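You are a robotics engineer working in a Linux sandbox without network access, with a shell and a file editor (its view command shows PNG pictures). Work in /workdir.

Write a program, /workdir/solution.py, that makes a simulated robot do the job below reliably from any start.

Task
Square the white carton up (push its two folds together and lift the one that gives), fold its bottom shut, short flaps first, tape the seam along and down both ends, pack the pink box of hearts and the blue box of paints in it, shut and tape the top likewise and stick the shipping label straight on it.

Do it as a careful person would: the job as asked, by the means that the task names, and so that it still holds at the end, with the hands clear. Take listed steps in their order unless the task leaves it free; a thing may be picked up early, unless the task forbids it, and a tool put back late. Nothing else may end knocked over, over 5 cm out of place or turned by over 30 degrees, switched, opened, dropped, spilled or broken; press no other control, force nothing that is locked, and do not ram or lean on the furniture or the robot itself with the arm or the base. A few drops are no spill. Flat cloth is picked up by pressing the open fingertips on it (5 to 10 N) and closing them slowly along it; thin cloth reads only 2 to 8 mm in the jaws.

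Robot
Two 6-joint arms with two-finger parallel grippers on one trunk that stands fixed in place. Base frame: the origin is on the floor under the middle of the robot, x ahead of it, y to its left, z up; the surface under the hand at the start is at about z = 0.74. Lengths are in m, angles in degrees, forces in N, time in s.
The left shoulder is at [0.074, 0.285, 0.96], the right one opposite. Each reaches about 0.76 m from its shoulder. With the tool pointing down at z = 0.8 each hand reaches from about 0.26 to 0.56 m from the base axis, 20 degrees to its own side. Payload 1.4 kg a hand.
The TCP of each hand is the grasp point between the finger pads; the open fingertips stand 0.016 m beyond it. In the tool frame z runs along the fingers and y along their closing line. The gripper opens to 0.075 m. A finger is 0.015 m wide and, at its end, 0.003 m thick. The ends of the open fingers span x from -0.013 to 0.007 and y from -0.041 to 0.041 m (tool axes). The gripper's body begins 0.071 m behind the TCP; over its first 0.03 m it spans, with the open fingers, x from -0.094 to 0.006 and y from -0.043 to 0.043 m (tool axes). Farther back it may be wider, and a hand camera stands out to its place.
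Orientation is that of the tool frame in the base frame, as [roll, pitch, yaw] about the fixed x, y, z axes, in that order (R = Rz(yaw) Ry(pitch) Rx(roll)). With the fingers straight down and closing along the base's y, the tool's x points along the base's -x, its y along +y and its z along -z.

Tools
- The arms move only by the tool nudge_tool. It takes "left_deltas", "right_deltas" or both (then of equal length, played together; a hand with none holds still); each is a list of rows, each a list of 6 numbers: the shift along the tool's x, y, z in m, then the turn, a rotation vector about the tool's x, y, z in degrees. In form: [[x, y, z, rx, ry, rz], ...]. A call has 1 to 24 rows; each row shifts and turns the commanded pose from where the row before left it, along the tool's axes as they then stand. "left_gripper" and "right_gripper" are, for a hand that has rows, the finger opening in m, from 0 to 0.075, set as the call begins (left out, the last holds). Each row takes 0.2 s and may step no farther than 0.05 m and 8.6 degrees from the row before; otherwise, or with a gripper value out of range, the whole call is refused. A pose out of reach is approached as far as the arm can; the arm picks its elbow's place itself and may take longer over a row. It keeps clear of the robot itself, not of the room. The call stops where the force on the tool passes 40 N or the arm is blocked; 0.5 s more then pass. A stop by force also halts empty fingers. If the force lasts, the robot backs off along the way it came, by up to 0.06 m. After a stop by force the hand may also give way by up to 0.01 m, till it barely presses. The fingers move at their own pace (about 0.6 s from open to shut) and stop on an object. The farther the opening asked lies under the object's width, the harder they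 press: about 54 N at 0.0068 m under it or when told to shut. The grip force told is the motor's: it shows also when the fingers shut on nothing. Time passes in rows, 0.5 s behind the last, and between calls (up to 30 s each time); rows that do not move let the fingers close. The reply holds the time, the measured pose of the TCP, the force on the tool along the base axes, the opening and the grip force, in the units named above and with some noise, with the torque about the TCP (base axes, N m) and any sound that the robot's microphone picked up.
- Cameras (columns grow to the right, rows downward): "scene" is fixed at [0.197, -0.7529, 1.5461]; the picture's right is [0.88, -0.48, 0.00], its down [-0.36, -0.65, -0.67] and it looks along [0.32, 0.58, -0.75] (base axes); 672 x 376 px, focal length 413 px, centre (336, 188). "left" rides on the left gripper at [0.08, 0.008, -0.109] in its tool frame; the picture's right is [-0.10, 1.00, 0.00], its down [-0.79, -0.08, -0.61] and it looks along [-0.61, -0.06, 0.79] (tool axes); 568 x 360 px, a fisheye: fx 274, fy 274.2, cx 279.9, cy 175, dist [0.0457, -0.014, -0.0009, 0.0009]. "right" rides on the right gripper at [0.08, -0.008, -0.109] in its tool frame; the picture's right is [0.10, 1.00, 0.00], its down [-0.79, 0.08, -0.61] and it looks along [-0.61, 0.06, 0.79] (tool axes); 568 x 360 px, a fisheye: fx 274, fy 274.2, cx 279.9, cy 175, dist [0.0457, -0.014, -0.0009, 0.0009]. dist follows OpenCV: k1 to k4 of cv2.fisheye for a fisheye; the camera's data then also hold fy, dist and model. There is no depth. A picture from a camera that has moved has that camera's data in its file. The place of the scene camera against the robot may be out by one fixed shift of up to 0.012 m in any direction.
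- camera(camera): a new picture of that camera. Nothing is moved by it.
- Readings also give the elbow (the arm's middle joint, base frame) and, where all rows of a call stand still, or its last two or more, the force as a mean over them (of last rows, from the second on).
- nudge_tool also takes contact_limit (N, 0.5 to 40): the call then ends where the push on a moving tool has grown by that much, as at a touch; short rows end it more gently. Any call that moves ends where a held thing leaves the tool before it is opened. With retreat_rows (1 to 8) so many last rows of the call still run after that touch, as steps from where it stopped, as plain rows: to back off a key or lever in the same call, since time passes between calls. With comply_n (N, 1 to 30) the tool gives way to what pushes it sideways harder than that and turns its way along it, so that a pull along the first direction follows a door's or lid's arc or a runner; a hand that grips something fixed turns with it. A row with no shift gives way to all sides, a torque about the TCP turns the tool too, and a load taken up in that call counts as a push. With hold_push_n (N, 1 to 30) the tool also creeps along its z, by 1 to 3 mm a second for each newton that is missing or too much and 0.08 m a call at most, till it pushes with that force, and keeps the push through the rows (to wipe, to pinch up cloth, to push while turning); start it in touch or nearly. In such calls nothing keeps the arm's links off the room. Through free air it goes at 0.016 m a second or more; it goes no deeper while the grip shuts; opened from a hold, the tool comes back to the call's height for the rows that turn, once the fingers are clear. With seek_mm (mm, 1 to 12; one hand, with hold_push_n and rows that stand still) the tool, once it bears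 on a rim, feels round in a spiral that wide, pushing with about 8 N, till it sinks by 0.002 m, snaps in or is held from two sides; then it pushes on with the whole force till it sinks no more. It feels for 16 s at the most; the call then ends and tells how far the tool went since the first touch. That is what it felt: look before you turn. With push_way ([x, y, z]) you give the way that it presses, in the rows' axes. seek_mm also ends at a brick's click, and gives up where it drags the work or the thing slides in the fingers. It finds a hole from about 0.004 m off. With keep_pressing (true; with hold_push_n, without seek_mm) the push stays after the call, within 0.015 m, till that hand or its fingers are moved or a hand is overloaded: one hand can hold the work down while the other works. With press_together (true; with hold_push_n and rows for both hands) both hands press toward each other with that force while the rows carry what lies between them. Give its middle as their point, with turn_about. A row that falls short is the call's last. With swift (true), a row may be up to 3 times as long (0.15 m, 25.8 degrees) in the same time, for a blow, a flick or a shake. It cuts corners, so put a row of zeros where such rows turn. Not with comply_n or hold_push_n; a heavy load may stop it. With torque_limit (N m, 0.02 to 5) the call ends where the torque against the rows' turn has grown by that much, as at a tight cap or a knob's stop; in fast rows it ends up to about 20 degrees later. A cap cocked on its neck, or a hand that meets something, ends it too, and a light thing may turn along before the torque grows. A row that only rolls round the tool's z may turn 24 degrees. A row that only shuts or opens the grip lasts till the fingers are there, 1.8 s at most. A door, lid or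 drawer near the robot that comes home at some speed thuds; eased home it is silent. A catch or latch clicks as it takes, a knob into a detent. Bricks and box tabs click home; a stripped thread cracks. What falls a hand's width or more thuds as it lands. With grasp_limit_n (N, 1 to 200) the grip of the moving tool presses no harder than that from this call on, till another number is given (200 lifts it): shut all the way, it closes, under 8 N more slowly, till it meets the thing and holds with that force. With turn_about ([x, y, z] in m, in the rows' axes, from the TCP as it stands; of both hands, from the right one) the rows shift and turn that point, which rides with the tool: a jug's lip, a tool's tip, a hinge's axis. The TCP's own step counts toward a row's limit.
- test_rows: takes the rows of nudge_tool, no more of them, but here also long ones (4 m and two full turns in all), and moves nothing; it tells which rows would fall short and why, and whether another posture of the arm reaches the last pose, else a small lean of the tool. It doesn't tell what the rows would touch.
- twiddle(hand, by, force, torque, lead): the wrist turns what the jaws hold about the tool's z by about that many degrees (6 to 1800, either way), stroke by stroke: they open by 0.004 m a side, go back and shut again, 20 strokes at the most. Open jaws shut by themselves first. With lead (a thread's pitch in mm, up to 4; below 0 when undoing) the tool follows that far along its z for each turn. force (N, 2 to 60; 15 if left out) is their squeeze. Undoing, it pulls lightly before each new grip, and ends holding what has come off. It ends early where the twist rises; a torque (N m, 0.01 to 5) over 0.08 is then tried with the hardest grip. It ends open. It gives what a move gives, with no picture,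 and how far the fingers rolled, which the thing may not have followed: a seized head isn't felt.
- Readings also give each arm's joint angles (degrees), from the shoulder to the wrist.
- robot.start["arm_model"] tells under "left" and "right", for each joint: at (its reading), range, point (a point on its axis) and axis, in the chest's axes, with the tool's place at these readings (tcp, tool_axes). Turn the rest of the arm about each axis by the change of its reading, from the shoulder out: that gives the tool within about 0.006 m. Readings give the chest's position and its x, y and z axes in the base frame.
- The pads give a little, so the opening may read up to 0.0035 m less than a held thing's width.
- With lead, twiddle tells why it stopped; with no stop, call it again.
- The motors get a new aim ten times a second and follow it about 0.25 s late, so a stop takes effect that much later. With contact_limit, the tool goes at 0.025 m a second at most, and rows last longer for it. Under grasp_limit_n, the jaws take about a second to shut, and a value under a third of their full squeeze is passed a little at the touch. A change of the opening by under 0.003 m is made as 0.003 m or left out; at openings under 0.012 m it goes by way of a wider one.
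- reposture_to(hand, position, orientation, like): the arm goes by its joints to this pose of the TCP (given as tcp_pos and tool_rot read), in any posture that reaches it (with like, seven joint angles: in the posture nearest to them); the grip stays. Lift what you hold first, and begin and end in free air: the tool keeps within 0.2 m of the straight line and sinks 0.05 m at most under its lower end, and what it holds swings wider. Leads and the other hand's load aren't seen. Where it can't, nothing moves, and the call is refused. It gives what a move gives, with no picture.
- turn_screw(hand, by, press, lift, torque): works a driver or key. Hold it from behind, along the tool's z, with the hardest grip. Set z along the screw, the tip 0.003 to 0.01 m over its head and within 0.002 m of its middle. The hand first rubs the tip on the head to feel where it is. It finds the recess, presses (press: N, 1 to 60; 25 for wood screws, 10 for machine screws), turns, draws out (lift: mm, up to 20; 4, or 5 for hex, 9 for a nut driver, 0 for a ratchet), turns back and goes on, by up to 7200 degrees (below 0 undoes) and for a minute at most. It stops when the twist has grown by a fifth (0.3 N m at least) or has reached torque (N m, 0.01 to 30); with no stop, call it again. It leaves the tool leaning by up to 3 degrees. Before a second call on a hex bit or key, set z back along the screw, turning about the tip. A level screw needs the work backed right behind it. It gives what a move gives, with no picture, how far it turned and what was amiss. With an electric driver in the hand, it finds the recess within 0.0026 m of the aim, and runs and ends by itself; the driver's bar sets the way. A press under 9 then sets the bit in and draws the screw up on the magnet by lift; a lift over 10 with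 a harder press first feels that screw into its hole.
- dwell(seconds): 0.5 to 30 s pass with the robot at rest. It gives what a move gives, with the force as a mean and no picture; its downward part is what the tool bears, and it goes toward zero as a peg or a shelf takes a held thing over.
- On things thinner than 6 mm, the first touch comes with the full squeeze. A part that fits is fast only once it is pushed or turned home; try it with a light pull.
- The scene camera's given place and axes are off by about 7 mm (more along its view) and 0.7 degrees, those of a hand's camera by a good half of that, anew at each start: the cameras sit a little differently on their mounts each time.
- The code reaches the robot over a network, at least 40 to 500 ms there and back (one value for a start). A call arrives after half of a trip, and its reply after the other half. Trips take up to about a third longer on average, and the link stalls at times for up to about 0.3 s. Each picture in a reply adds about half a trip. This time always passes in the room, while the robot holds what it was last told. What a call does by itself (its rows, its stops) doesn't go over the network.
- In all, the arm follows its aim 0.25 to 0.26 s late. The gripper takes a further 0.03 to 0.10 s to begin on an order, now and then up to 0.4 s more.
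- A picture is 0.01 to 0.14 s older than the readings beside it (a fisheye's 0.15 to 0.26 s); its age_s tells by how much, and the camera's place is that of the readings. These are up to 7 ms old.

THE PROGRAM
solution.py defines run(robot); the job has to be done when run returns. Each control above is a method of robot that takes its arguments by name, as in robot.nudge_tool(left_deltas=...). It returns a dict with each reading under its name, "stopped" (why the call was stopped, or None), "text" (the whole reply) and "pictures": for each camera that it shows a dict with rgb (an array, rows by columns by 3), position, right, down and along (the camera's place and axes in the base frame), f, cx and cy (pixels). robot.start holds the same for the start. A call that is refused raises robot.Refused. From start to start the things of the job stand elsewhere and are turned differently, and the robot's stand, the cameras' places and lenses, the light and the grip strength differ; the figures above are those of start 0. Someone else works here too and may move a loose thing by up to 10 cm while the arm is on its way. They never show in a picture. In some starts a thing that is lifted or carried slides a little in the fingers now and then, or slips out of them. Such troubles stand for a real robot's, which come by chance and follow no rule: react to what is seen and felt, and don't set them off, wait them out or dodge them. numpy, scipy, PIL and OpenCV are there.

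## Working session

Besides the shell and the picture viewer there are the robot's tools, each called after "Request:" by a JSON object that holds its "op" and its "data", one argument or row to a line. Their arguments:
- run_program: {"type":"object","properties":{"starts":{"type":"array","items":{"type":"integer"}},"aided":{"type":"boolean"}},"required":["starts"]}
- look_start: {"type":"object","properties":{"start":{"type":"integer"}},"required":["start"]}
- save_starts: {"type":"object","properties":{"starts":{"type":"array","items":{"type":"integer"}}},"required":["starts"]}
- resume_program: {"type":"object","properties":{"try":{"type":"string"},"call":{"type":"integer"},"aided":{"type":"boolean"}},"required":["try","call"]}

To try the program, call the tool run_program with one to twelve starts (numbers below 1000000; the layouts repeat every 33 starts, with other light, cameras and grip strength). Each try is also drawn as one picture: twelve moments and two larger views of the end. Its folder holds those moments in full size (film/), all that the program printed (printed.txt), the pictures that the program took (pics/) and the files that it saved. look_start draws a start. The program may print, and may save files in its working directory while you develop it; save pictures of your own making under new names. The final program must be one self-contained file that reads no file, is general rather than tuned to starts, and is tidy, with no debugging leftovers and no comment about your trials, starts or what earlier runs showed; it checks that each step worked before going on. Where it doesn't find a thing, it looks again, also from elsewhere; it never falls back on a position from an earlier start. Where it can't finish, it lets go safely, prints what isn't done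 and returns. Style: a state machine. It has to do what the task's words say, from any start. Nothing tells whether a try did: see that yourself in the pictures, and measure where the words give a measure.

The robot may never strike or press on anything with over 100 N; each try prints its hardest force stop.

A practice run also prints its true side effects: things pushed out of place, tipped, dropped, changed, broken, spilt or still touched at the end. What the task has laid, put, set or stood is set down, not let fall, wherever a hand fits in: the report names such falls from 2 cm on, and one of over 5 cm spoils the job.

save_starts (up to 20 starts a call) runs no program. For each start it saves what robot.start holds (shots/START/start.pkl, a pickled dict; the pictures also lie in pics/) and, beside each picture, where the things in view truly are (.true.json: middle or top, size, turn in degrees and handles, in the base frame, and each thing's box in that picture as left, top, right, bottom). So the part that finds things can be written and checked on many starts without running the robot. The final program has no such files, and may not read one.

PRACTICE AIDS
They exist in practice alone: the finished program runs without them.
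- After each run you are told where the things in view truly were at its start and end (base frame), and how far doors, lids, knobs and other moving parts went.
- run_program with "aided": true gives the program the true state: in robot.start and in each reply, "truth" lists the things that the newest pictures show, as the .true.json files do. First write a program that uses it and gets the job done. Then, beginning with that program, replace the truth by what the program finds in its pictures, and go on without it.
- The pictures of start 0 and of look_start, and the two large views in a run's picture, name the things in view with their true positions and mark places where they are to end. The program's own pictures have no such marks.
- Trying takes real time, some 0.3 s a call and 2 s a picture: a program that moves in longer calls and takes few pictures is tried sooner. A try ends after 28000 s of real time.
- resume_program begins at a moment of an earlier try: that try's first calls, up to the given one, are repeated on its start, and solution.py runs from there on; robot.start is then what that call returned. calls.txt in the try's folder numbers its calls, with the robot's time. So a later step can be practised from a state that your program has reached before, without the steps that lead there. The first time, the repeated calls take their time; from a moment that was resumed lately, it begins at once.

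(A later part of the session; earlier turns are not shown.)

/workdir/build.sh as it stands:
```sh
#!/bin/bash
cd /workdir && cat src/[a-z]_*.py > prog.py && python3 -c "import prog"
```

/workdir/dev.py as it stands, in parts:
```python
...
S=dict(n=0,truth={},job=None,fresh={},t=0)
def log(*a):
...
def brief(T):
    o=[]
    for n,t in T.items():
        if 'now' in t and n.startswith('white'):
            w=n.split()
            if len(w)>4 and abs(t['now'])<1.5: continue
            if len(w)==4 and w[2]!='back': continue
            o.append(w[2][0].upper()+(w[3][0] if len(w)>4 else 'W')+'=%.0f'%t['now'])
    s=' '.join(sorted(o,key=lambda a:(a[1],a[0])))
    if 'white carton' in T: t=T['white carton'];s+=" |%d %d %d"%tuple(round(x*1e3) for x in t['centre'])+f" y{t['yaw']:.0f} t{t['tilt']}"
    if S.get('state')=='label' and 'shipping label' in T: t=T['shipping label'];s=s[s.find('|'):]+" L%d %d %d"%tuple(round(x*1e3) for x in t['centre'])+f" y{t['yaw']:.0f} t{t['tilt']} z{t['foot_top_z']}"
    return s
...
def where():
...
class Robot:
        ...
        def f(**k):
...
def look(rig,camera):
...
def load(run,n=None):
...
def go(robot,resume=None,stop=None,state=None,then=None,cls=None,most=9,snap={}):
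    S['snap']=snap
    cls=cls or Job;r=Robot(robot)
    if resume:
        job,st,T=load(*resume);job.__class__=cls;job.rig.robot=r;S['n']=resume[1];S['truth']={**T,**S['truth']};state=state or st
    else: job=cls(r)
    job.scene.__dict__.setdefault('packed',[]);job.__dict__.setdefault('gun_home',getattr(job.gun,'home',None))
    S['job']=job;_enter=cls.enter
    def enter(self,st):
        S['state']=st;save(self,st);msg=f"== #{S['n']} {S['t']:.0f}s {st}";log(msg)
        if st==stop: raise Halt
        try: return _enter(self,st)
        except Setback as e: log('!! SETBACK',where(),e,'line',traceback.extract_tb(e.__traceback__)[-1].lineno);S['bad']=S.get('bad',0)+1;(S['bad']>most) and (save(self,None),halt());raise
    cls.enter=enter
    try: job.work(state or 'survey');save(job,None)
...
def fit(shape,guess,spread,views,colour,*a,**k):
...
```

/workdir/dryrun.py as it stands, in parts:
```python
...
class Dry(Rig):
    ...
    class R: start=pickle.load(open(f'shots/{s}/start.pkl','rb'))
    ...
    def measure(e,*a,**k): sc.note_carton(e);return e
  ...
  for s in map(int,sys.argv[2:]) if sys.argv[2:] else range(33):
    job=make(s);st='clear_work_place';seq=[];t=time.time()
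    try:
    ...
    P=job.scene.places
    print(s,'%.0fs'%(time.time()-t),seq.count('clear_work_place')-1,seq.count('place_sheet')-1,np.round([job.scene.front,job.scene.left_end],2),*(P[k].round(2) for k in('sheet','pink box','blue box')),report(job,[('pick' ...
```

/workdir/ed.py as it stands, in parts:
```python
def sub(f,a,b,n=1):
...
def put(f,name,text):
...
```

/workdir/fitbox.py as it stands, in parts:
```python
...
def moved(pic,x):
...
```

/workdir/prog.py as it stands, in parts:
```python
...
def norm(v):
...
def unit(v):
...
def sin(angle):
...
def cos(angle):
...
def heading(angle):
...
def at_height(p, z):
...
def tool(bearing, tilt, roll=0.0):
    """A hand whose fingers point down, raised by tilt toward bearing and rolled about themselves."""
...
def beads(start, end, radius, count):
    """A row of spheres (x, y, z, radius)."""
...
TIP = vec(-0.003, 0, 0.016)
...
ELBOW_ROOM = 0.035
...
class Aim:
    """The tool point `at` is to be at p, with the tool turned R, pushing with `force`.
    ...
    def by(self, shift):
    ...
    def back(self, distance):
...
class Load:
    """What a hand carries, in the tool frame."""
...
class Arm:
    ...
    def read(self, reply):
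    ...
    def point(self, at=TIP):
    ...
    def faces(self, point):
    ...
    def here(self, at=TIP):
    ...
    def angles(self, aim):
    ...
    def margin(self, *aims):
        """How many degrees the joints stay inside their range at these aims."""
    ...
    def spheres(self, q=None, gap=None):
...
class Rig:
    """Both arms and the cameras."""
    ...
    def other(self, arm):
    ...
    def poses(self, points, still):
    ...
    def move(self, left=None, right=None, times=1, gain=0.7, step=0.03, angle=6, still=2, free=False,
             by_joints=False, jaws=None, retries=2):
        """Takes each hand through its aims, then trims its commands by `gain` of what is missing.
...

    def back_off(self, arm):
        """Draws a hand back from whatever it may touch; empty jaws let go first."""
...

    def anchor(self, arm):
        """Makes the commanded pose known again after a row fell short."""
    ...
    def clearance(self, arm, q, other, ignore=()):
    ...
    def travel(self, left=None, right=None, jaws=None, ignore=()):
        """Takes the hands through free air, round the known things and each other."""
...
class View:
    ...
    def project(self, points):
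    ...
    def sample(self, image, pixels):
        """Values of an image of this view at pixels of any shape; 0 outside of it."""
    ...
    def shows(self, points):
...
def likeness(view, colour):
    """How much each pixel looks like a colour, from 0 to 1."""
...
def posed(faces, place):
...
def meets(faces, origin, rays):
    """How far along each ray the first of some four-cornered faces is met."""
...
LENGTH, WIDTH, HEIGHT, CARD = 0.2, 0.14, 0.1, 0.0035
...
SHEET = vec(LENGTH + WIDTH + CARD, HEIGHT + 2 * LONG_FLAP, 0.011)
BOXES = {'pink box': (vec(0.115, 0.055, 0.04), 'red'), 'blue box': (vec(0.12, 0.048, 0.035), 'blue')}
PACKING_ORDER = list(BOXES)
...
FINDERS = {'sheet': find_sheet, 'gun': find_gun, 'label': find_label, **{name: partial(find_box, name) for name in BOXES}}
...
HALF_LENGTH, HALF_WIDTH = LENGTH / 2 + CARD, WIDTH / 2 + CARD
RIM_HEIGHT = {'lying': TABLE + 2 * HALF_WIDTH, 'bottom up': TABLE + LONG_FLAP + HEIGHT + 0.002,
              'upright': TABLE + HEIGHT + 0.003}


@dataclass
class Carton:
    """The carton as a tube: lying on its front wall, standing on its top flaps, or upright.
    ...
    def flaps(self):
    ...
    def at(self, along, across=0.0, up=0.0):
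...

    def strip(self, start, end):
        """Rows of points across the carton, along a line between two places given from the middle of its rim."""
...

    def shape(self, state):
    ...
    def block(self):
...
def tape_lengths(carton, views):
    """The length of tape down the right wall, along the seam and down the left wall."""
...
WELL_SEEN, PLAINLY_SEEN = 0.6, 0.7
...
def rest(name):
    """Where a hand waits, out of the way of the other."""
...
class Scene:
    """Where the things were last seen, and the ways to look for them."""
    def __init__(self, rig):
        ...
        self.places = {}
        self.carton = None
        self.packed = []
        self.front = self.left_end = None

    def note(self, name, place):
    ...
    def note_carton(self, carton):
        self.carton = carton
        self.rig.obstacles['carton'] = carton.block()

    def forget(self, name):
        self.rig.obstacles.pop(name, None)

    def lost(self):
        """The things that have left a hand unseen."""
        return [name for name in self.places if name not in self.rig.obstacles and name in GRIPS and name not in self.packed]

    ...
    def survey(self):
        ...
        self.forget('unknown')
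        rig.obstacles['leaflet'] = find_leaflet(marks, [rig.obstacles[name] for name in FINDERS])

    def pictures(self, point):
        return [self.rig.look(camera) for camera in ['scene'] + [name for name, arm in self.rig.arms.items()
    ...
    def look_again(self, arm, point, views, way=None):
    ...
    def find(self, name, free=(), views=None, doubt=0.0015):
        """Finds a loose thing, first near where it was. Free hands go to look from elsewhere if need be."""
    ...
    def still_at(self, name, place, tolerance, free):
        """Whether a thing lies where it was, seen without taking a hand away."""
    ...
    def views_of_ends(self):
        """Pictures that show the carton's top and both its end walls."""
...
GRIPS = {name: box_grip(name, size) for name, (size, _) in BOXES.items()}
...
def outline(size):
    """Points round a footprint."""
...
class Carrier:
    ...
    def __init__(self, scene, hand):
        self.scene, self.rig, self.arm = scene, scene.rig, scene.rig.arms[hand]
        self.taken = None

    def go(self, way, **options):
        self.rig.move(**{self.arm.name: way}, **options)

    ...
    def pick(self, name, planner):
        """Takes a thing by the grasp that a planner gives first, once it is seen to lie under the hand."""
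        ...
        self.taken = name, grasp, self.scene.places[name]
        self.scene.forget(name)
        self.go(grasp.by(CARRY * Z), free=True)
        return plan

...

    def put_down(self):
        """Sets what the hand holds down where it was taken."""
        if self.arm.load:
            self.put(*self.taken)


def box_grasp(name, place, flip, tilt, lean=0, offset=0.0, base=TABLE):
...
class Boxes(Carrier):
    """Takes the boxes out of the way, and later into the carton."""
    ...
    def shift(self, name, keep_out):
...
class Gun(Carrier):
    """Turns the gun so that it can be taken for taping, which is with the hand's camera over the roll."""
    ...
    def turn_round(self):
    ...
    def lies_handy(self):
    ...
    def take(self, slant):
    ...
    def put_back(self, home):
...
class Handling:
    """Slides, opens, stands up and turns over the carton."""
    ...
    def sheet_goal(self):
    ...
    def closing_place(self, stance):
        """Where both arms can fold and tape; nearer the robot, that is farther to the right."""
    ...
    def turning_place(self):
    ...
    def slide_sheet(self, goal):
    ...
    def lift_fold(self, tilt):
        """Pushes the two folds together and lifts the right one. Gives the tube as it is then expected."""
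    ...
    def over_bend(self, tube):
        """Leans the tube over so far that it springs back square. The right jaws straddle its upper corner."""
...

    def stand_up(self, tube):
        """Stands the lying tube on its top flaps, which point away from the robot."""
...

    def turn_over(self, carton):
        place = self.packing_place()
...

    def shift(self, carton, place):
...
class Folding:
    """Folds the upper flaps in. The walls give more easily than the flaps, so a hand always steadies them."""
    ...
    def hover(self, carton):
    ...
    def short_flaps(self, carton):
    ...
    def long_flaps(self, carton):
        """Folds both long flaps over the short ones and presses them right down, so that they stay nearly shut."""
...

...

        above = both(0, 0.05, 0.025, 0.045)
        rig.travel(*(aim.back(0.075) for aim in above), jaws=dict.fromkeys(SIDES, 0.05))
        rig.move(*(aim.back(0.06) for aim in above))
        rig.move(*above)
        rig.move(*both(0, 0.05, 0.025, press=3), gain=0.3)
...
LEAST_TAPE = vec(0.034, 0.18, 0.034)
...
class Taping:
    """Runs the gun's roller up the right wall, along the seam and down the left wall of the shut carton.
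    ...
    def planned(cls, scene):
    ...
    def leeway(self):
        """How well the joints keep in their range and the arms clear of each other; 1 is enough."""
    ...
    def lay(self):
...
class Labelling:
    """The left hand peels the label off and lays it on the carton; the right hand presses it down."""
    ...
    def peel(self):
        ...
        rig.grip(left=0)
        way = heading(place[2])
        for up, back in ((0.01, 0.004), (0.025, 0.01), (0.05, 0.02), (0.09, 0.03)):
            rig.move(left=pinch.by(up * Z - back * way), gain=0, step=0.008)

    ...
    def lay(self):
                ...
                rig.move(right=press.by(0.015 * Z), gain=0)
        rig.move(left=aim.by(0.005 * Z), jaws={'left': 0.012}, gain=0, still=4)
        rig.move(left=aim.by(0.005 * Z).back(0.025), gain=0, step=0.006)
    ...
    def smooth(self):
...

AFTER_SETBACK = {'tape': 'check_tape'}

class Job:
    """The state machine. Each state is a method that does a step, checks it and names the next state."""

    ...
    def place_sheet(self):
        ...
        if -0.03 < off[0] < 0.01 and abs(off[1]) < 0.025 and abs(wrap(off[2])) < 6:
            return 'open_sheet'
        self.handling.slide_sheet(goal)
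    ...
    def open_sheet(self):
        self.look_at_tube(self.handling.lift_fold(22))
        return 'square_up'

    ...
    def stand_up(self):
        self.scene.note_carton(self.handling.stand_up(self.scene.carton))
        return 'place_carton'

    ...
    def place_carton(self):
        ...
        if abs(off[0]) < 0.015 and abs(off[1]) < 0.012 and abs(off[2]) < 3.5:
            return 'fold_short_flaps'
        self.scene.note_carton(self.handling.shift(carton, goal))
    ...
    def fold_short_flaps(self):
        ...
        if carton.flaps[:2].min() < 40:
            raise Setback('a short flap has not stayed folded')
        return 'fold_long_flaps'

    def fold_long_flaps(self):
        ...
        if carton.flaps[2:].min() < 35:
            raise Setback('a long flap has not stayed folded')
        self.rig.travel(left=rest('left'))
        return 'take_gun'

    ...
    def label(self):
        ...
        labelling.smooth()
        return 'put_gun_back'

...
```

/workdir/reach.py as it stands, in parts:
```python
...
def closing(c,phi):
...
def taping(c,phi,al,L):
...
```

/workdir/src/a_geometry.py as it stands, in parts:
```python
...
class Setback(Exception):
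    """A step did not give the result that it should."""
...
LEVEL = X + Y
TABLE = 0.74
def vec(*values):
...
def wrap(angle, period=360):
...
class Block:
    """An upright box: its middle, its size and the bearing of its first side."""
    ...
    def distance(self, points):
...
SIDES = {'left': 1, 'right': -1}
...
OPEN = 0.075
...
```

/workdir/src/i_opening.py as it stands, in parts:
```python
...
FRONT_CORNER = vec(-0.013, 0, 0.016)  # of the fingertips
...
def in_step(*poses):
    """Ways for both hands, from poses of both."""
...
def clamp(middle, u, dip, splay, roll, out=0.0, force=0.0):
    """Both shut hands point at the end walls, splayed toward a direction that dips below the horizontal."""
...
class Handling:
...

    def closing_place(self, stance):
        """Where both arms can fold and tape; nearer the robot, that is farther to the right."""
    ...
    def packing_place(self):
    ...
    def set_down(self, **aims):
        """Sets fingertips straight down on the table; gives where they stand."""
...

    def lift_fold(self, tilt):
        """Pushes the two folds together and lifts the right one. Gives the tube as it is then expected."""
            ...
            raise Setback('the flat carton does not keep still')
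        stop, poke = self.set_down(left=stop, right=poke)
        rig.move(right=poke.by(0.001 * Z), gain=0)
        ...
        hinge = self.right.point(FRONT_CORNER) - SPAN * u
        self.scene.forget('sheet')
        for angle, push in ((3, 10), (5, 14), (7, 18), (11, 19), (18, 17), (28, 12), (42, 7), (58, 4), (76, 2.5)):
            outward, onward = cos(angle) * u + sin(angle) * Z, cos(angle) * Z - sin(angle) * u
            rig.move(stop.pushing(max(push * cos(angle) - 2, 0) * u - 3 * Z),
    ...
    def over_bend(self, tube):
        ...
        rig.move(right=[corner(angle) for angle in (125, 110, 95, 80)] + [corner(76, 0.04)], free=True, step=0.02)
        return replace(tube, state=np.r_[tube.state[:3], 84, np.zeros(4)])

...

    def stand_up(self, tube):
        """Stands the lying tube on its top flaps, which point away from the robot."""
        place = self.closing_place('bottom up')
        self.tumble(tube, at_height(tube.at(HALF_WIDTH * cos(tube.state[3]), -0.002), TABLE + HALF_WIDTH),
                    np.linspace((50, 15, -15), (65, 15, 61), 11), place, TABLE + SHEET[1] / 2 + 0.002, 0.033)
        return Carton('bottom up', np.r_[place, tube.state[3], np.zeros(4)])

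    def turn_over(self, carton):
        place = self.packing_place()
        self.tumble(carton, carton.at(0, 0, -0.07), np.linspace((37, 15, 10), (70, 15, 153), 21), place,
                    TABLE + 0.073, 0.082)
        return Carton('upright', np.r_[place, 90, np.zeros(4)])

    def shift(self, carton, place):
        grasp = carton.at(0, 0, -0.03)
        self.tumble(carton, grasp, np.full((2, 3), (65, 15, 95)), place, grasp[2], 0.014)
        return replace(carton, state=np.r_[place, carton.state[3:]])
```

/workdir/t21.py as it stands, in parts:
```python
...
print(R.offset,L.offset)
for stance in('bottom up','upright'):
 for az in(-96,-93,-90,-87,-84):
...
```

View /workdir/runs/086_start9/pics/468_scene.png

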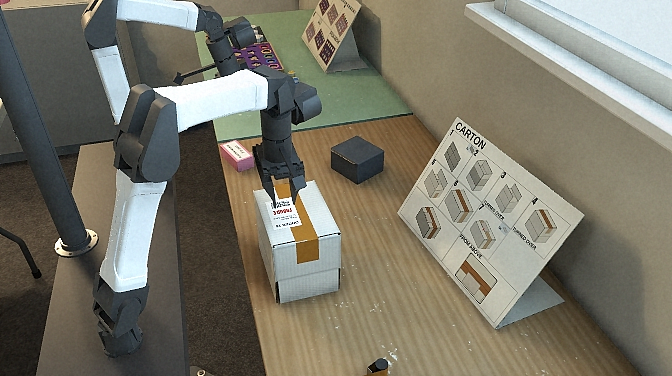

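```bash
cd /workdir && cat > src/z_job.py <<'E'


# ---------------------------------------------------------------- the job

STEPS = ['carton squared up', 'bottom taped', 'boxes packed', 'top taped', 'label stuck on', 'gun put back']
MOST_TRIES, MOST_VISITS, MOST_SETBACKS = 5, 24, 25


class Job:
    """The state machine. Each state is a method that does a step, checks it and names the next state."""

    def __init__(self, robot):
        self.rig = Rig(robot)
        self.left, self.right = self.rig.left, self.rig.right
        self.scene = Scene(self.rig)
        self.boxes, self.gun = Boxes(self.scene, 'left'), Gun(self.scene, 'right')
        self.handling, self.folding = Handling(self.scene), Folding(self.scene)
        self.labelling, self.taping = Labelling(self.scene), None
        self.done, self.abandoned = set(), False
        self.strips = Counter()

    def survey(self):
        self.scene.survey()
        return 'clear_work_place'

    def clear_work_place(self):
        keep_out = Block(vec(self.handling.sheet_goal()[0], -0.05, TABLE), vec(0.3, 0.63, 1))
        in_the_way = [name for name in BOXES
                      if keep_out.distance(posed(outline(BOXES[name][0]), self.scene.places[name])).min() < -0.012]
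        if not in_the_way:
            return 'place_sheet'
        self.rig.travel(right=rest('right'))
        self.boxes.shift(max(in_the_way, key=lambda name: self.scene.places[name][1]), keep_out)
        return 'clear_work_place'

    def place_sheet(self):
        goal = self.handling.sheet_goal()
        off = self.scene.places['sheet'] - goal
        if -0.03 < off[0] < 0.01 and abs(off[1]) < 0.025 and abs(wrap(off[2])) < 6:
            return 'open_sheet'
        self.handling.slide_sheet(goal)
        return 'place_sheet'

    def open_sheet(self):
        tube = self.handling.lift_fold()
        if tube is None:
            return 'place_sheet'
        self.look_at_tube(tube)
        return 'square_up'

    def look_at_tube(self, expected):
        return self.scene.measure([expected], (0.008, 0.012, 3, 10, 0.1, 0.1, 0.1, 0.1), [self.right])

    def square_up(self):
        corner = self.scene.carton.state[3]
        if corner < 10:
            self.scene.flatten()
            return 'place_sheet'
        if 76 < corner < 104:
            self.done.add('carton squared up')
            return 'stand_up'
        self.look_at_tube(self.handling.over_bend(self.scene.carton))
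        return 'square_up'

    def look_at_carton(self, expected, flap_doubt=4, views=None):
        return self.scene.measure([expected], (0.012, 0.012, 5, 8, *[flap_doubt] * 4), [self.left, self.right], views)

    def look_from_above(self, expected):
        self.scene.note_carton(expected)
        self.folding.hover(expected)
        return self.look_at_carton(expected)

    def stand_up(self):
        self.look_from_above(self.handling.stand_up(self.scene.carton))
        return 'close_carton'

    def lies_within(self, goal, distance, angle):
        off = self.scene.carton.state[:3] - goal
        return np.abs(off[:2]).max() < distance and abs(off[2]) < angle

    def close_carton(self):
        """Picks the next step at the upper end, by how its flaps stand."""
        carton = self.scene.carton
        goal = self.handling.closing_place(carton.stance)
        if carton.flaps[2:].min() > 30:
            self.taping = Taping.planned(self.scene)
            ready = self.lies_within(goal, 0.008, 2.5) or self.taping.leeway() > 1 and self.lies_within(goal, 0.03, 8)
            return 'take_gun' if ready else 'place_carton'
        if not self.lies_within(goal, 0.018, 6):
            return 'place_carton'
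        return 'fold_long_flaps' if carton.flaps[:2].min() > 40 else 'fold_short_flaps'

    def place_carton(self):
        carton = self.scene.carton
        self.look_from_above(self.handling.shift(carton, self.handling.closing_place(carton.stance)))
        return 'close_carton'

    def fold_short_flaps(self):
        self.folding.short_flaps(self.scene.carton)
        if self.look_at_carton(self.scene.carton.folded(SHORT_IN), 10).flaps[:2].min() < 40:
            raise Setback('a short flap has not stayed folded')
        return 'close_carton'

    def fold_long_flaps(self):
        self.folding.long_flaps(self.scene.carton)
        if self.look_at_carton(self.scene.carton.folded(ALL_IN), 6).flaps[2:].min() < 30:
            raise Setback('a long flap has not stayed folded')
        return 'close_carton'

    def take_gun(self):
        self.rig.travel(left=rest('left'))
        if not self.gun.lies_handy():
            self.gun.turn_round()
            return 'take_gun'
        self.gun.take(self.taping.slant)
        return 'tape'

    def tape(self):
        self.taping.lay()
        self.gun.put_down()
        return 'check_tape'

    def check_tape(self):
        views = self.scene.views_of_ends()
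        carton = self.look_at_carton(self.scene.carton.folded(SHUT), 2, views)
        end = 'bottom' if carton.stance == 'bottom up' else 'top'
        lengths = tape_lengths(carton, views)
        print(f'Tape at the {end}, on the right wall, the seam and the left wall:', lengths.round(3), 'm')
        self.strips[end] += 1
        if (lengths < LEAST_TAPE).any():
            if self.strips[end] == MOST_TRIES:
                return 'give_up'
            return 'close_carton'
        self.done.add(f'{end} taped')
        return 'turn_over' if end == 'bottom' else 'peel_label'

    def turn_over(self):
        goal = self.handling.turning_place()
        if not self.lies_within(goal, 0.022, 6):
            self.look_at_carton(self.handling.shift(self.scene.carton, goal))
            return 'turn_over'
        self.look_from_above(self.handling.turn_over(self.scene.carton))
        return 'pack'

    def pack(self):
        if len(self.scene.packed) == len(PACKING_ORDER):
            self.done.add('boxes packed')
            self.look_from_above(self.scene.carton)
            return 'close_carton'
        name = PACKING_ORDER[len(self.scene.packed)]
        self.rig.travel(right=rest('right'))
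        self.boxes.pack(name)
        if not self.scene.in_carton(name, self.left):
            raise Setback(f'the {name} is not in the carton')
        return 'pack'

    def peel_label(self):
        self.labelling.peel()
        return 'stick_label'

    def stick_label(self):
        self.labelling.lay()
        self.labelling.smooth()
        return 'check_label'

    def check_label(self):
        self.done.add('label stuck on')
        return 'put_gun_back'

    def put_gun_back(self):
        if not self.gun.is_home():
            self.gun.put_back()
            return 'put_gun_back'
        self.done.add('gun put back')
        return 'finish'

    def finish(self):
        self.rig.draw_back()
        self.rig.travel(rest('left'), rest('right'), jaws=dict.fromkeys(SIDES, OPEN))
        return None

    def give_up(self):
        """Leaves the carton as it is and tidies up; if that is what fails, only lets go."""
        tidying, self.abandoned = self.abandoned or 'label stuck on' in self.done, True
        return 'let_go' if tidying or not self.scene.surveyed else 'recover'

    def let_go(self):
        for action in (self.rig.draw_back, self.boxes.put_down, self.gun.put_down, self.finish):
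            with suppress(*TROUBLES):
                action()

    def recover(self):
        """Takes the hands clear, sets down what they hold, and looks how things stand now."""
        self.rig.draw_back()
        for carrier in (self.boxes, self.gun):
            carrier.put_down()
        if not self.scene.surveyed:
            return 'survey'
        self.rig.travel(rest('left'), rest('right'))
        self.scene.take_stock()
        return self.next_step()

    def next_step(self):
        carton, done = self.scene.carton, self.done
        if self.abandoned or 'label stuck on' in done:
            return 'put_gun_back'
        if carton is None:
            return 'clear_work_place'
        if carton.stance == 'lying':
            return 'square_up'
        if carton.stance == 'bottom up' and 'bottom taped' in done:
            return 'turn_over'
        if carton.stance == 'upright' and 'boxes packed' not in done:
            return 'pack'
        if 'top taped' in done:
            return 'check_label'
        return 'check_tape' if carton.flaps[2:].min() > 75 else 'close_carton'

    def enter(self, state):
        return getattr(self, state)()

    def work(self, state='survey'):
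        visits, failures = Counter(), Counter()
        while state:
            visits[state] += 1
            if visits[state] > MOST_VISITS or failures[state] >= MOST_TRIES or failures.total() > MOST_SETBACKS:
                visits, failures, state = Counter(), Counter(), 'give_up'
            try:
                state, failures['recover'] = self.enter(state), 0
            except TROUBLES as trouble:
                print(f'{state}: {trouble}')
                if isinstance(trouble, Slipped):
                    self.scene.places[trouble.name] = trouble.point * LEVEL
                failures[state] += 1
                state = 'recover'
        missing = [step for step in STEPS if step not in self.done]
        print('Not done: ' + ', '.join(missing) if missing else 'The job is done.')


def run(robot):
    Job(robot).work()
E
sed -n 1,19p src/a_geometry.py; cat src/c_vision.py | sed -n 1,70p; cat dryrun.py
```

```text
"""Square up, fold, tape, pack and label a carton with a two-armed robot.

The program is a state machine (class Job). Lengths are in m, angles in degrees, forces in N,
all in the robot's base frame unless a name says otherwise.
"""
from collections import Counter
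from dataclasses import dataclass, field, replace
from functools import partial
from itertools import combinations, product

import cv2
import numpy as np
from scipy.spatial.transform import Rotation


class Setback(Exception):
    """A step did not give the result that it should."""




# ---------------------------------------------------------------- pictures and calibration

def camera_axes(picture):
    return frame(vec(*picture['along']), vec(*picture['right']))


class View:
    """A picture, its camera, and the spheres of the arms that may hide things in it."""

    def __init__(self, camera, picture, arms):
        self.camera, self.rgb, self.arms = camera, np.ascontiguousarray(picture['rgb']), arms
        self.position, self.axes = vec(*picture['position']), camera_axes(picture)
        self.focal = vec(picture['f'], picture.get('fy', picture['f']))
        self.centre = vec(picture['cx'], picture['cy'])
        self.lens = np.r_[picture['dist'][::-1], 1] if picture.get('model') == 'fisheye' else None
        self.size = vec(*self.rgb.shape[1::-1])
        self.read = self.q = None
        self.free = self.free_pixels()

    def project(self, points):
        local = (points - self.position) @ self.axes
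        if self.lens is None:
            return self.centre + self.focal * local[..., :2] / np.maximum(local[..., 2:], 1e-3)
        radius = np.maximum(norm(local[..., :2]), 1e-9)
        angle = np.minimum(np.arctan2(radius, local[..., 2]), 1.5)
        return self.centre + self.focal * local[..., :2] * (angle * np.polyval(self.lens, angle ** 2) / radius)[..., None]

    def local_rays(self, pixels):
        flat = (pixels - self.centre) / self.focal
        if self.lens is None:
            return unit(np.concatenate([flat, np.ones_like(flat[..., :1])], -1))
        radius = angle = norm(flat)[..., None]
        for _ in range(6):
            angle = radius / np.polyval(self.lens, angle ** 2)
        return np.concatenate([unit(flat) * np.sin(angle), np.cos(angle)], -1)

    def on_plane(self, pixels, z):
        rays = self.local_rays(pixels) @ self.axes.T
        return self.position + rays * (z - self.position[2]) / np.minimum(rays[..., 2:], -1e-3)

    def free_pixels(self):
        """A mask of the pixels that show neither the arms nor the rim of the lens."""
        width, height = self.size.astype(int)
        pixels = np.stack(np.meshgrid(np.arange(1.5, width, 4), np.arange(1.5, height, 4)), -1)
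        rays = self.local_rays(pixels)
        middles = (self.arms[:, :3] - self.position) @ self.axes
        apart = norm(middles) > 0.045
        middles, radii = middles[apart], self.arms[apart, 3] + 0.002 + 0.006 * (norm(middles[apart]) > 0.25)
        along = rays @ middles.T
        hidden = ((along > 0) & (norm(middles) ** 2 - along ** 2 < radii ** 2)).any(-1)
        if self.lens is not None:
            hidden |= rays[..., 2] < cos(60)
        return cv2.resize((~hidden).astype(np.uint8), (width, height), interpolation=cv2.INTER_NEAREST)

    def sample(self, image, pixels):
        """Values of an image of this view at pixels of any shape; 0 outside of it."""
        flat = pixels.reshape(-1, 2).astype(np.float32)
        padded = np.pad(flat, ((0, -len(flat) % 256), (0, 0))).reshape(-1, 256, 2)
        values = cv2.remap(image, padded, None, cv2.INTER_LINEAR).reshape(-1, *image.shape[2:])
        return values[:len(flat)].reshape(*pixels.shape[:-1], *image.shape[2:])

    def shows(self, points):
        return self.sample(self.free, self.project(points)) > 0


def table_grid(z, step):
    return np.stack([*np.meshgrid(np.arange(0.1, 0.9, step), np.arange(-0.8, 0.6, step)), ], -1) @ [X, Y] + z * Z

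"kinematic dry run over true layouts"
from prog import *
import prog,pickle,lay,sys,time
np.set_printoptions(precision=3,suppress=True,linewidth=200)
F=pickle.load(open('found.pkl','rb'))
def layout(s):
    k=[r for r in F if r.endswith(f'start{s}')]
    if k: return F[k[0]]
    T=lay.load(s);c=T.get('white carton') or dict(centre=[0.47,-0.12,0],yaw=-100);tp={'sheet':vec(*(c['centre']+0.07*heading(c['yaw']))[:2],c['yaw'])}
    for n,k in(('pink box','pink box of hearts'),('blue box','blue box of paints'),('label','shipping label')): tp[n]=vec(*T[k]['centre'][:2],T[k]['yaw']+90)
    g=T.get('red tape gun') or dict(centre=[c['centre'][0]+0.05,c['centre'][1]-0.35,0],yaw=10)
    tp['gun']=vec(*(g['centre']+turn(Z,g['yaw'])@vec(-0.057,-0.016,0))[:2],g['yaw'])
    fr=min(0.35,tp['label'][0]-0.36)
    return tp,(fr,min(0.54,tp['label'][1]+0.35)),Block(vec(fr+0.5,-0.2,TABLE),vec(0.14,0.44,0.54))
class Dry(Rig):
    worst=[]
    def send(s,poses,jaws,**k):
        for n in poses:
            a=s.arms[n];a.q=a.angles(a.aim);a.p,a.R=a.pose(a.q);a.command=a.reading=(a.p,a.R)
        for n,g in jaws.items(): s.arms[n].gap=max(g,0.05 if k.get('grasp_limit_n')==15 else 0.021*('grasp_limit_n' in k))
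        import traceback
        fr=[f for f in traceback.extract_stack() if f.filename.endswith('prog.py') and f.name not in('send','move','travel','grip','go','roll','<genexpr>')][-1]
        for n in poses:
            a=s.arms[n];sp=a.spheres()[6:];o={k:(b.distance(sp[:,:3])-sp[:,3]).min() for k,b in s.obstacles.items() if k not in('carton','sheet')}
            o['table']+=0.012;o['arm']=sphere_gap(a.spheres(),s.other(a).spheres())-0.02
            s.log.append((f'{fr.name}:{fr.lineno}',n[0],a.margin(a.aim),o))
def make(s):
    class R: start=pickle.load(open(f'shots/{s}/start.pkl','rb'))
    job=Job(R);job.rig.__class__=Dry;job.rig.log=[];tp,tb,lf=layout(s);sc=job.scene;sc.front,sc.left_end=tb
    for n,p in tp.items(): sc.note(n,p)
    job.rig.obstacles['leaflet']=lf
    sc.find=lambda n,*a,**k: sc.places[n]
    def measure(e,*a,**k): sc.note_carton(e);return e
    sc.measure=measure
    return job
def report(job,skip=()):
    L=job.rig.log;m=min(L,key=lambda l:l[2]);o=f'margin {m[2]:.0f} {m[1]} {m[0]}'
    for k in sorted({k for l in L for k in l[3]}):
        c=[l for l in L if k in l[3] and not any(l[0].startswith(a) and k.startswith(b) for a,b in skip)]
        if not c: continue
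        m=min(c,key=lambda l:l[3][k])
        if m[3][k]<0.006: o+=f' | {k} {m[3][k]*1e3:.0f} {m[1]} {m[0]}'
    return o
if __name__=='__main__':
  for s in map(int,sys.argv[2:]) if sys.argv[2:] else range(33):
    job=make(s);st='clear_work_place';seq=[];t=time.time()
    try:
        while st and st!=sys.argv[1] and len(seq)<60: seq.append(st);st=job.enter(st)
    except Setback as e: print('SETBACK',st,e)
    P=job.scene.places
    print(s,'%.0fs'%(time.time()-t),seq.count('clear_work_place')-1,seq.count('place_sheet')-1,np.round([job.scene.front,job.scene.left_end],2),*(P[k].round(2) for k in('sheet','pink box','blue box')),report(job,[('pick','pink'),('pick','blue'),('pick','gun'),('let_go','table'),('pick','table')]))
```

```bash
cd /workdir && python3 - <<'E'
from ed import *
sub('a',"from collections import Counter\n","from collections import Counter\nfrom contextlib import suppress\n")
sub('a','''    """A step did not give the result that it should."""
''','''    """A step did not give the result that it should."""


TROUBLES = Setback, ValueError, IndexError, cv2.error  # the last three come of pictures that show too little
''')
put('b','back_off','''
    def draw_back(self):
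        """Draws both hands back from whatever they may touch; empty jaws let go first."""
        for arm in self.arms.values():
            arm.aim, arm.trim = arm.here(), np.zeros(6)
            if arm.adrift:
                self.anchor(arm)
        self.move(self.left.aim, self.right.aim, free=True, still=4,
                  jaws={name: 0.026 for name, arm in self.arms.items() if not arm.load and arm.gap < 0.024})
        for arm in self.arms.values():
            if not arm.load and self.room(arm.spheres()) < 0:
                self.step_clear(arm, [arm.aim.back(back) for back in (0.03, 0.06)])
        for arm in 3 * list(self.arms.values()):
            if self.clearance(arm, arm.q, self.other(arm).spheres()) < ELBOW_ROOM:
                self.step_clear(arm, [arm.here().back(back).by(vec(*shift, up)) for back, up, *shift in
                                      product((0, 0.03), (0.01, 0.04), (-0.015, 0, 0.015), (-0.015, 0, 0.015))])

    def step_clear(self, arm, aims):
        """Takes a hand to that one of some near aims which leaves it the most room, as far as it gets."""
        aims = [aim for aim in aims if arm.margin(aim) > 2]
        if aims:
            room = self.clearance(arm, np.array([arm.angles(aim) for aim in aims]), self.other(arm).spheres())
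            with suppress(Setback):
                self.move(**{arm.name: aims[np.argmax(room)]}, free=True)
            if arm.adrift:
                self.anchor(arm)
''')
sub('f','''              'upright': TABLE + HEIGHT + 0.003}
''','''              'upright': TABLE + HEIGHT + 0.003}
# How the four upper flaps stand at each stage of the closing.
ALL_UP, SHORT_IN, ALL_IN, SHUT = vec(0, 0, 0, 0), vec(60, 60, 0, 0), vec(88, 88, 46, 46), vec(90, 90, 90, 90)
''')
sub('f','''    def strip(self''','''    def folded(self, flaps):
        return replace(self, state=np.r_[self.state[:4], flaps])

    def variants(self):
        """The ways it may be after a step that was broken off."""
        if self.stance == 'lying':
            return [replace(self, state=np.r_[self.state[:3], corner, ALL_UP]) for corner in (4, 25, 50, 70, 88, 110)]
        return [self.folded(flaps) for flaps in (ALL_UP, SHORT_IN * vec(0, 1, 0, 0), SHORT_IN, (70, 70, 20, 20), ALL_IN, SHUT)]

    def strip(self''')
sub('g','''        self.carton = None
        self.packed = []
        self.front = self.left_end = None
''','''        self.carton = self.carton_to_be = None
        self.packed = []
        self.front = self.left_end = None
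        self.surveyed = False
''')
sub('g','''        self.carton = carton
        self.rig.obstacles['carton'] = carton.block()
''','''        self.carton = carton
        self.rig.obstacles['carton'] = carton.block()

    def flatten(self):
        """Takes the carton for a flat sheet again."""
        self.carton = None
        self.forget('carton')
        self.find('sheet', self.rig.arms.values())
''')
put('g','lost','''
    def take_stock(self):
        """Looks for what a setback may have left elsewhere: the carton, and things that have left a hand unseen."""
        arms = list(self.rig.arms.values())
        if self.carton is None:
            self.find('sheet', arms)
        else:
            views, middle = [self.rig.look('scene')], self.carton.rim - 0.04 * Z
            for arm in arms:
                views = self.look_again(arm, middle, views)
            cartons = [each for carton in (self.carton, self.carton_to_be) if carton for each in carton.variants()]
            self.measure(cartons, (0.02, 0.02, 8, 10, *[0.1 if self.carton.stance == 'lying' else 10] * 4), arms, views)
        for name in set(GRIPS) - set(self.rig.obstacles) - set(self.packed):
            if name == 'gun' or not self.in_carton(name, self.rig.left):
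                self.find(name, [self.rig.right if name == 'gun' else self.rig.left])
''')
sub('g','''[rig.obstacles[name] for name in FINDERS])
''','''[rig.obstacles[name] for name in FINDERS])
        self.surveyed = True
''')
put('g','measure','''
    def measure(self, cartons, spread, free, views=None):
        """Fits the carton to new pictures, starting from the ways it may be, then from guesses round those."""
        middle, spread = cartons[0].rim - 0.04 * Z, vec(*spread)
        views, guesses = views or self.pictures(middle), cartons

        def fitted(carton, shift=0.0):
            found = fit(carton.shape, carton.state + shift, spread, views, 'card')
            return found.support, found.doubt[:2].max(), replace(carton, state=found.state)

        for attempt in range(4):
            fits = sorted(map(fitted, guesses), key=lambda each: -each[0])
            for k, noise in enumerate(self.rig.random.normal(size=(6 + 8 * attempt, len(spread)))):
                if max(each[0] for each in fits) < PLAINLY_SEEN:
                    fits.append(fitted(fits[k % min(3, len(guesses))][2] if len(cartons) > 1 else cartons[0],
                                       (1.5 + attempt) * noise * spread))
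            support, doubt, carton = max(fits, key=lambda each: each[0])
            if support > WELL_SEEN and doubt < 0.0012:
                self.note_carton(carton)
                self.carton_to_be = None
                return carton
            views, guesses = self.look_again(free[attempt % len(free)], middle, views), [carton] + cartons
        raise Setback('the carton is not as expected')

    def in_carton(self, name, arm):
        """Whether a box's colour shows inside the open carton; it is then noted as packed."""
        carton, views = self.carton, []
        if carton is None or carton.stance != 'upright':
            return False
        points = np.array([carton.at(along, across, -0.05) for along in np.arange(-0.095, 0.1, 0.003)
                           for across in np.arange(-0.066, 0.07, 0.003)])
        for attempt in range(3):
            view = self.look_again(arm, carton.rim, views, -Z)[-1] if attempt or not arm.faces(carton.rim) \\
                else self.rig.look(arm.name)
            rays = points - view.position
            seen = view.shows(points) & (meets(carton.shape(carton.state), view.position, unit(rays)) > norm(rays))
            coloured = view.sample(likeness(view, BOXES[name][1]), view.project(points[seen])) > 0.5
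            print(name, 'seen', seen.mean().round(2), 'coloured', coloured.sum())
            if coloured.sum() > 40:
                self.packed.append(name)
                return True
            views.append(view)
        return False
''')
put('h','put_down','''
    def put_down(self):
        """Sets what the hand holds down where it was taken."""
        if self.arm.load and self.arm.load.name in GRIPS:
            self.put(*self.taken)
''')
sub('h','''        self.taken = None

''','''        self.taken = None
        self.homes = {}

''')
sub('h','''        self.scene.forget(name)
''','''        self.homes.setdefault(name, self.scene.places[name])
        self.scene.forget(name)
''')
put('h','put_back','''
    def is_home(self):
        off = self.scene.places['gun'] - self.homes.get('gun', self.scene.places['gun'])
        return norm(off[:2]) < 0.02 and abs(wrap(off[2])) < 10

    def put_back(self):
        self.put('gun', *self.pick('gun', partial(self.plan_move, [self.homes['gun']], lambda spot: 0))[1:])
''')
s=open('src/i_opening.py').read()
a=s.index("    def lift_fold(self, tilt):");b=s.index("        stop, poke = self.set_down(left=stop, right=poke)")
s=s[:a]+'''    def lift_fold(self):
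        """Pushes the two folds together and lifts the right one. Gives the tube, or None if the sheet has moved."""
        rig, tilt = self.rig, 22
        for _ in range(3):
            place = self.scene.places['sheet']
            tube = Carton('lying', np.r_[place - (WIDTH / 2) * heading(place[2]), 25, ALL_UP])
            u, stop = tube.u, self.stop(tube, 38, 0.007)
            poke = Aim(at_height(tube.at(HALF_LENGTH + WIDTH + 0.012), TABLE + 0.02 * sin(tilt)),
                       tool(place[2] + 180, tilt), FRONT_CORNER)
            rig.travel(stop.by(0.04 * Z), poke.by(0.04 * Z), jaws={'left': 0, 'right': 0.06})
            if self.scene.still_at('sheet', place, 0.004, rig.arms.values()):
                break
            if not self.sheet_lies_well():
                return None
        else:
            raise Setback('the flat carton does not keep still')
'''+s[b:]
open('src/i_opening.py','w').write(s)
sub('i',"        self.scene.forget('sheet')\n","        self.scene.forget('sheet')\n        self.scene.note_carton(tube)\n")
sub('i','''    def closing_place(''','''    def sheet_lies_well(self):
        off = self.scene.places['sheet'] - self.sheet_goal()
        return -0.03 < off[0] < 0.01 and abs(off[1]) < 0.025 and abs(wrap(off[2])) < 6

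    def closing_place(''')
sub('z','''        goal = self.handling.sheet_goal()
        off = self.scene.places['sheet'] - goal
        if -0.03 < off[0] < 0.01 and abs(off[1]) < 0.025 and abs(wrap(off[2])) < 6:
            return 'open_sheet'
        self.handling.slide_sheet(goal)
''','''        if self.handling.sheet_lies_well():
            return 'open_sheet'
        self.handling.slide_sheet(self.handling.sheet_goal())
''')
sub('i',"84, np.zeros(4)])","84, ALL_UP])")
put('i','tumble','''
    def tumble(self, carton, grasp, poses, goal, height, lift):
        """Lifts the carton by its end walls, turns it through poses of the clamp, and sets it down as the goal."""
        rig, landing, u = self.rig, at_height(goal.state, height), goal.u

        def way(out):
            return [clamp(at_height(grasp + share * (landing - grasp), height + lift),
                          unit(carton.u + share * (u - carton.u)), *pose, out, 7)
                    for share, pose in zip(np.linspace(0, 1, len(poses)), poses)]

        if min(rig.arms[name].margin(*aims) for name, aims in in_step(*way(0)).items()) < -3:
            raise Setback('the carton is out of reach')
        rig.travel(**clamp(grasp + 0.01 * Z, carton.u, *poses[0] + 10 * Y, 0.025), jaws=dict.fromkeys(SIDES, 0))
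        rig.move(**clamp(grasp, carton.u, *poses[0], 0.01), times=2)
        for force in (3, 7):
            rig.move(**clamp(grasp, carton.u, *poses[0], 0, force), gain=0)
        out = norm(self.left.point() - self.right.point()) / 2 - HALF_LENGTH
        if abs(out) > 0.012:
            raise Setback('the carton is not between the hands')
        self.scene.carton_to_be, clamps = goal, way(out)
        rig.move(**clamps[0], gain=0, step=0.015)
        for first in range(1, len(clamps), 5):
            rig.move(**in_step(*clamps[first:first + 5]), gain=0, step=0.015)
        for up in (0.012, -0.008):
            rig.move(**clamp(landing + up * Z, u, *poses[-1], out, 7), gain=0, step=0.015)
        rig.move(**clamp(landing, u, *poses[-1], 0.01), free=True)
        rig.move(**in_step(clamp(landing, u, *poses[-1], 0.03), clamp(landing + 0.03 * Z, u, *poses[-1] + 12 * Y, 0.05)),
                 free=True)
        self.scene.carton_to_be = carton
        self.scene.note_carton(goal)
        return goal
''')
put('i','stand_up','''
    def stand_up(self, tube):
        """Stands the lying tube on its top flaps, which point away from the robot."""
        goal = Carton('bottom up', np.r_[self.closing_place('bottom up'), tube.state[3], ALL_UP])
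        return self.tumble(tube, at_height(tube.at(HALF_WIDTH * cos(tube.state[3]), -0.002), TABLE + HALF_WIDTH),
                           np.linspace((50, 15, -15), (65, 15, 61), 11), goal, TABLE + SHEET[1] / 2 + 0.002, 0.033)
''')
put('i','turn_over','''
    def turn_over(self, carton):
        return self.tumble(carton, carton.at(0, 0, -0.07), np.linspace((37, 15, 10), (70, 15, 153), 21),
                           Carton('upright', np.r_[self.packing_place(), 90, ALL_UP]), TABLE + 0.073, 0.082)
''')
put('i','shift','''
    def shift(self, carton, place):
        grasp, goal = carton.at(0, 0, -0.03), replace(carton, state=np.r_[place, carton.state[3:]])
        return self.tumble(carton, grasp, np.full((2, 3), (65, 15, 95)), goal, grasp[2], 0.014)
''')
sub('z',"        self.scene.note_carton(expected)\n","")
sub('j','''        rig.travel(*(aim.back(0.075) for aim in above), jaws=dict.fromkeys(SIDES, 0.05))
        rig.move(*(aim.back(0.06) for aim in above))
''','''        rig.travel(*(aim.back(0.02).by(0.055 * Z) for aim in above), jaws=dict.fromkeys(SIDES, 0.05))
        rig.move(*(aim.back(0.02).by(0.045 * Z) for aim in above))
''')
put('z','work','''
    def work(self, state='survey'):
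        visits, failures = Counter(), Counter()
        while state:
            visits[state] += 1
            if visits[state] > MOST_VISITS or failures[state] >= MOST_TRIES:
                visits, failures, state = Counter(), Counter(), 'give_up'
            try:
                following = self.enter(state)
                failures[state] = 0
            except TROUBLES as trouble:
                print(f'{state}: {trouble}')
                if isinstance(trouble, Slipped) and trouble.name in GRIPS:
                    self.scene.places[trouble.name] = trouble.point * LEVEL
                failures[state] += 1
                following = 'recover'
            state = following
        missing = [step for step in STEPS if step not in self.done]
        print('Not done: ' + ', '.join(missing) if missing else 'The job is done.')
''')
sub('z',"MOST_TRIES, MOST_VISITS, MOST_SETBACKS = 5, 24, 25","MOST_TRIES, MOST_VISITS = 5, 24")
sub('z',"            return 'check_label'\n        return 'check_tape'","            return 'stick_label' if self.left.load else 'peel_label'\n        return 'check_tape'")
sub('k','''        way = heading(place[2])
''','''        self.left.load = Load('label', 0, TIP, beads(TIP, TIP + 0.07 * Z, 0.02, 3))
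        way = heading(place[2])
''')
sub('k','''        rig.move(left=aim.by(0.005 * Z), jaws''','''        self.left.load = None
        rig.move(left=aim.by(0.005 * Z), jaws''')
E
./build.sh; python3 - <<'E'
import re
s=open('/workdir/dev.py').read()
s=s.replace("job.scene.__dict__.setdefault('packed',[]);job.__dict__.setdefault('gun_home',getattr(job.gun,'home',None))\n","pass\n")
s=s.replace("if S.get('state')=='label'","if 'label' in S.get('state','')")
s=s.replace("        except Setback as e: log('!! SETBACK',where(),e,'line',traceback.extract_tb(e.__traceback__)[-1].lineno);","        except TROUBLES as e: log('!! SETBACK',type(e).__name__,e,[(f.name,f.lineno) for f in traceback.extract_tb(e.__traceback__)[2:]]);")
s+='''
_planned=Taping.planned.__func__
def planned(cls,scene):
    t=_planned(cls,scene);log(f"   leeway {t.leeway():.2f} slant {t.slant:.0f} pitch {t.pitch:.0f} hold",(t.hold.p-scene.carton.rim).round(3),t.hold.R[:,2].round(2));return t
Taping.planned=classmethod(planned)
'''
open('/workdir/dev.py','w').write(s)
s=open('/workdir/dryrun.py').read()
s=s.replace("    def measure(e,*a,**k): sc.note_carton(e);return e","    def measure(e,*a,**k): sc.note_carton(e[0]);return e[0]\n    sc.surveyed=True;sc.in_carton=lambda n,a:sc.packed.append(n) or True;sc.views_of_ends=lambda:[];prog.tape_lengths=lambda c,v:vec(.05,.2,.05)")
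open('/workdir/dryrun.py','w').write(s)
E
python3 dryrun.py tape 9 4 0
```

```text
9 16s 2 1 [0.3  0.54] [  0.43  -0.08 -90.  ] [  0.36   0.4  -72.  ] [  0.46   0.36 -72.  ] margin 12 r tumble:1851
4 13s 2 1 [0.26 0.54] [  0.43  -0.08 -90.  ] [  0.42   0.34 -54.  ] [  0.32   0.34 -72.  ] margin 12 r tumble:1851 | leaflet -27 r pick:1513
0 14s 2 2 [0.2  0.39] [  0.36  -0.08 -90.  ] [  0.4    0.32 -90.  ] [  0.28   0.32 -36.  ] margin 9 r long_flaps:1969 | pink box -3 l tumble:1842
```

```bash
cd /workdir && ./rs "" "" "most=3" && cat > sm <<'E'
#!/bin/bash
# summary of runs with this number
for d in runs/$1_*; do echo "## $d"; grep -E "^==|SETBACK|Traceback|Error" $d/log.txt | sed 's/^== #\([0-9]*\) [0-9]*s /\1:/' | awk '/SETBACK|Error/{printf "\n%s\n", substr($0,1,260); next} !/close_carton|clear_work/{printf "%s ", $0} END{print ""}'; done
E
chmod +x sm
```

```text
(no output)
```

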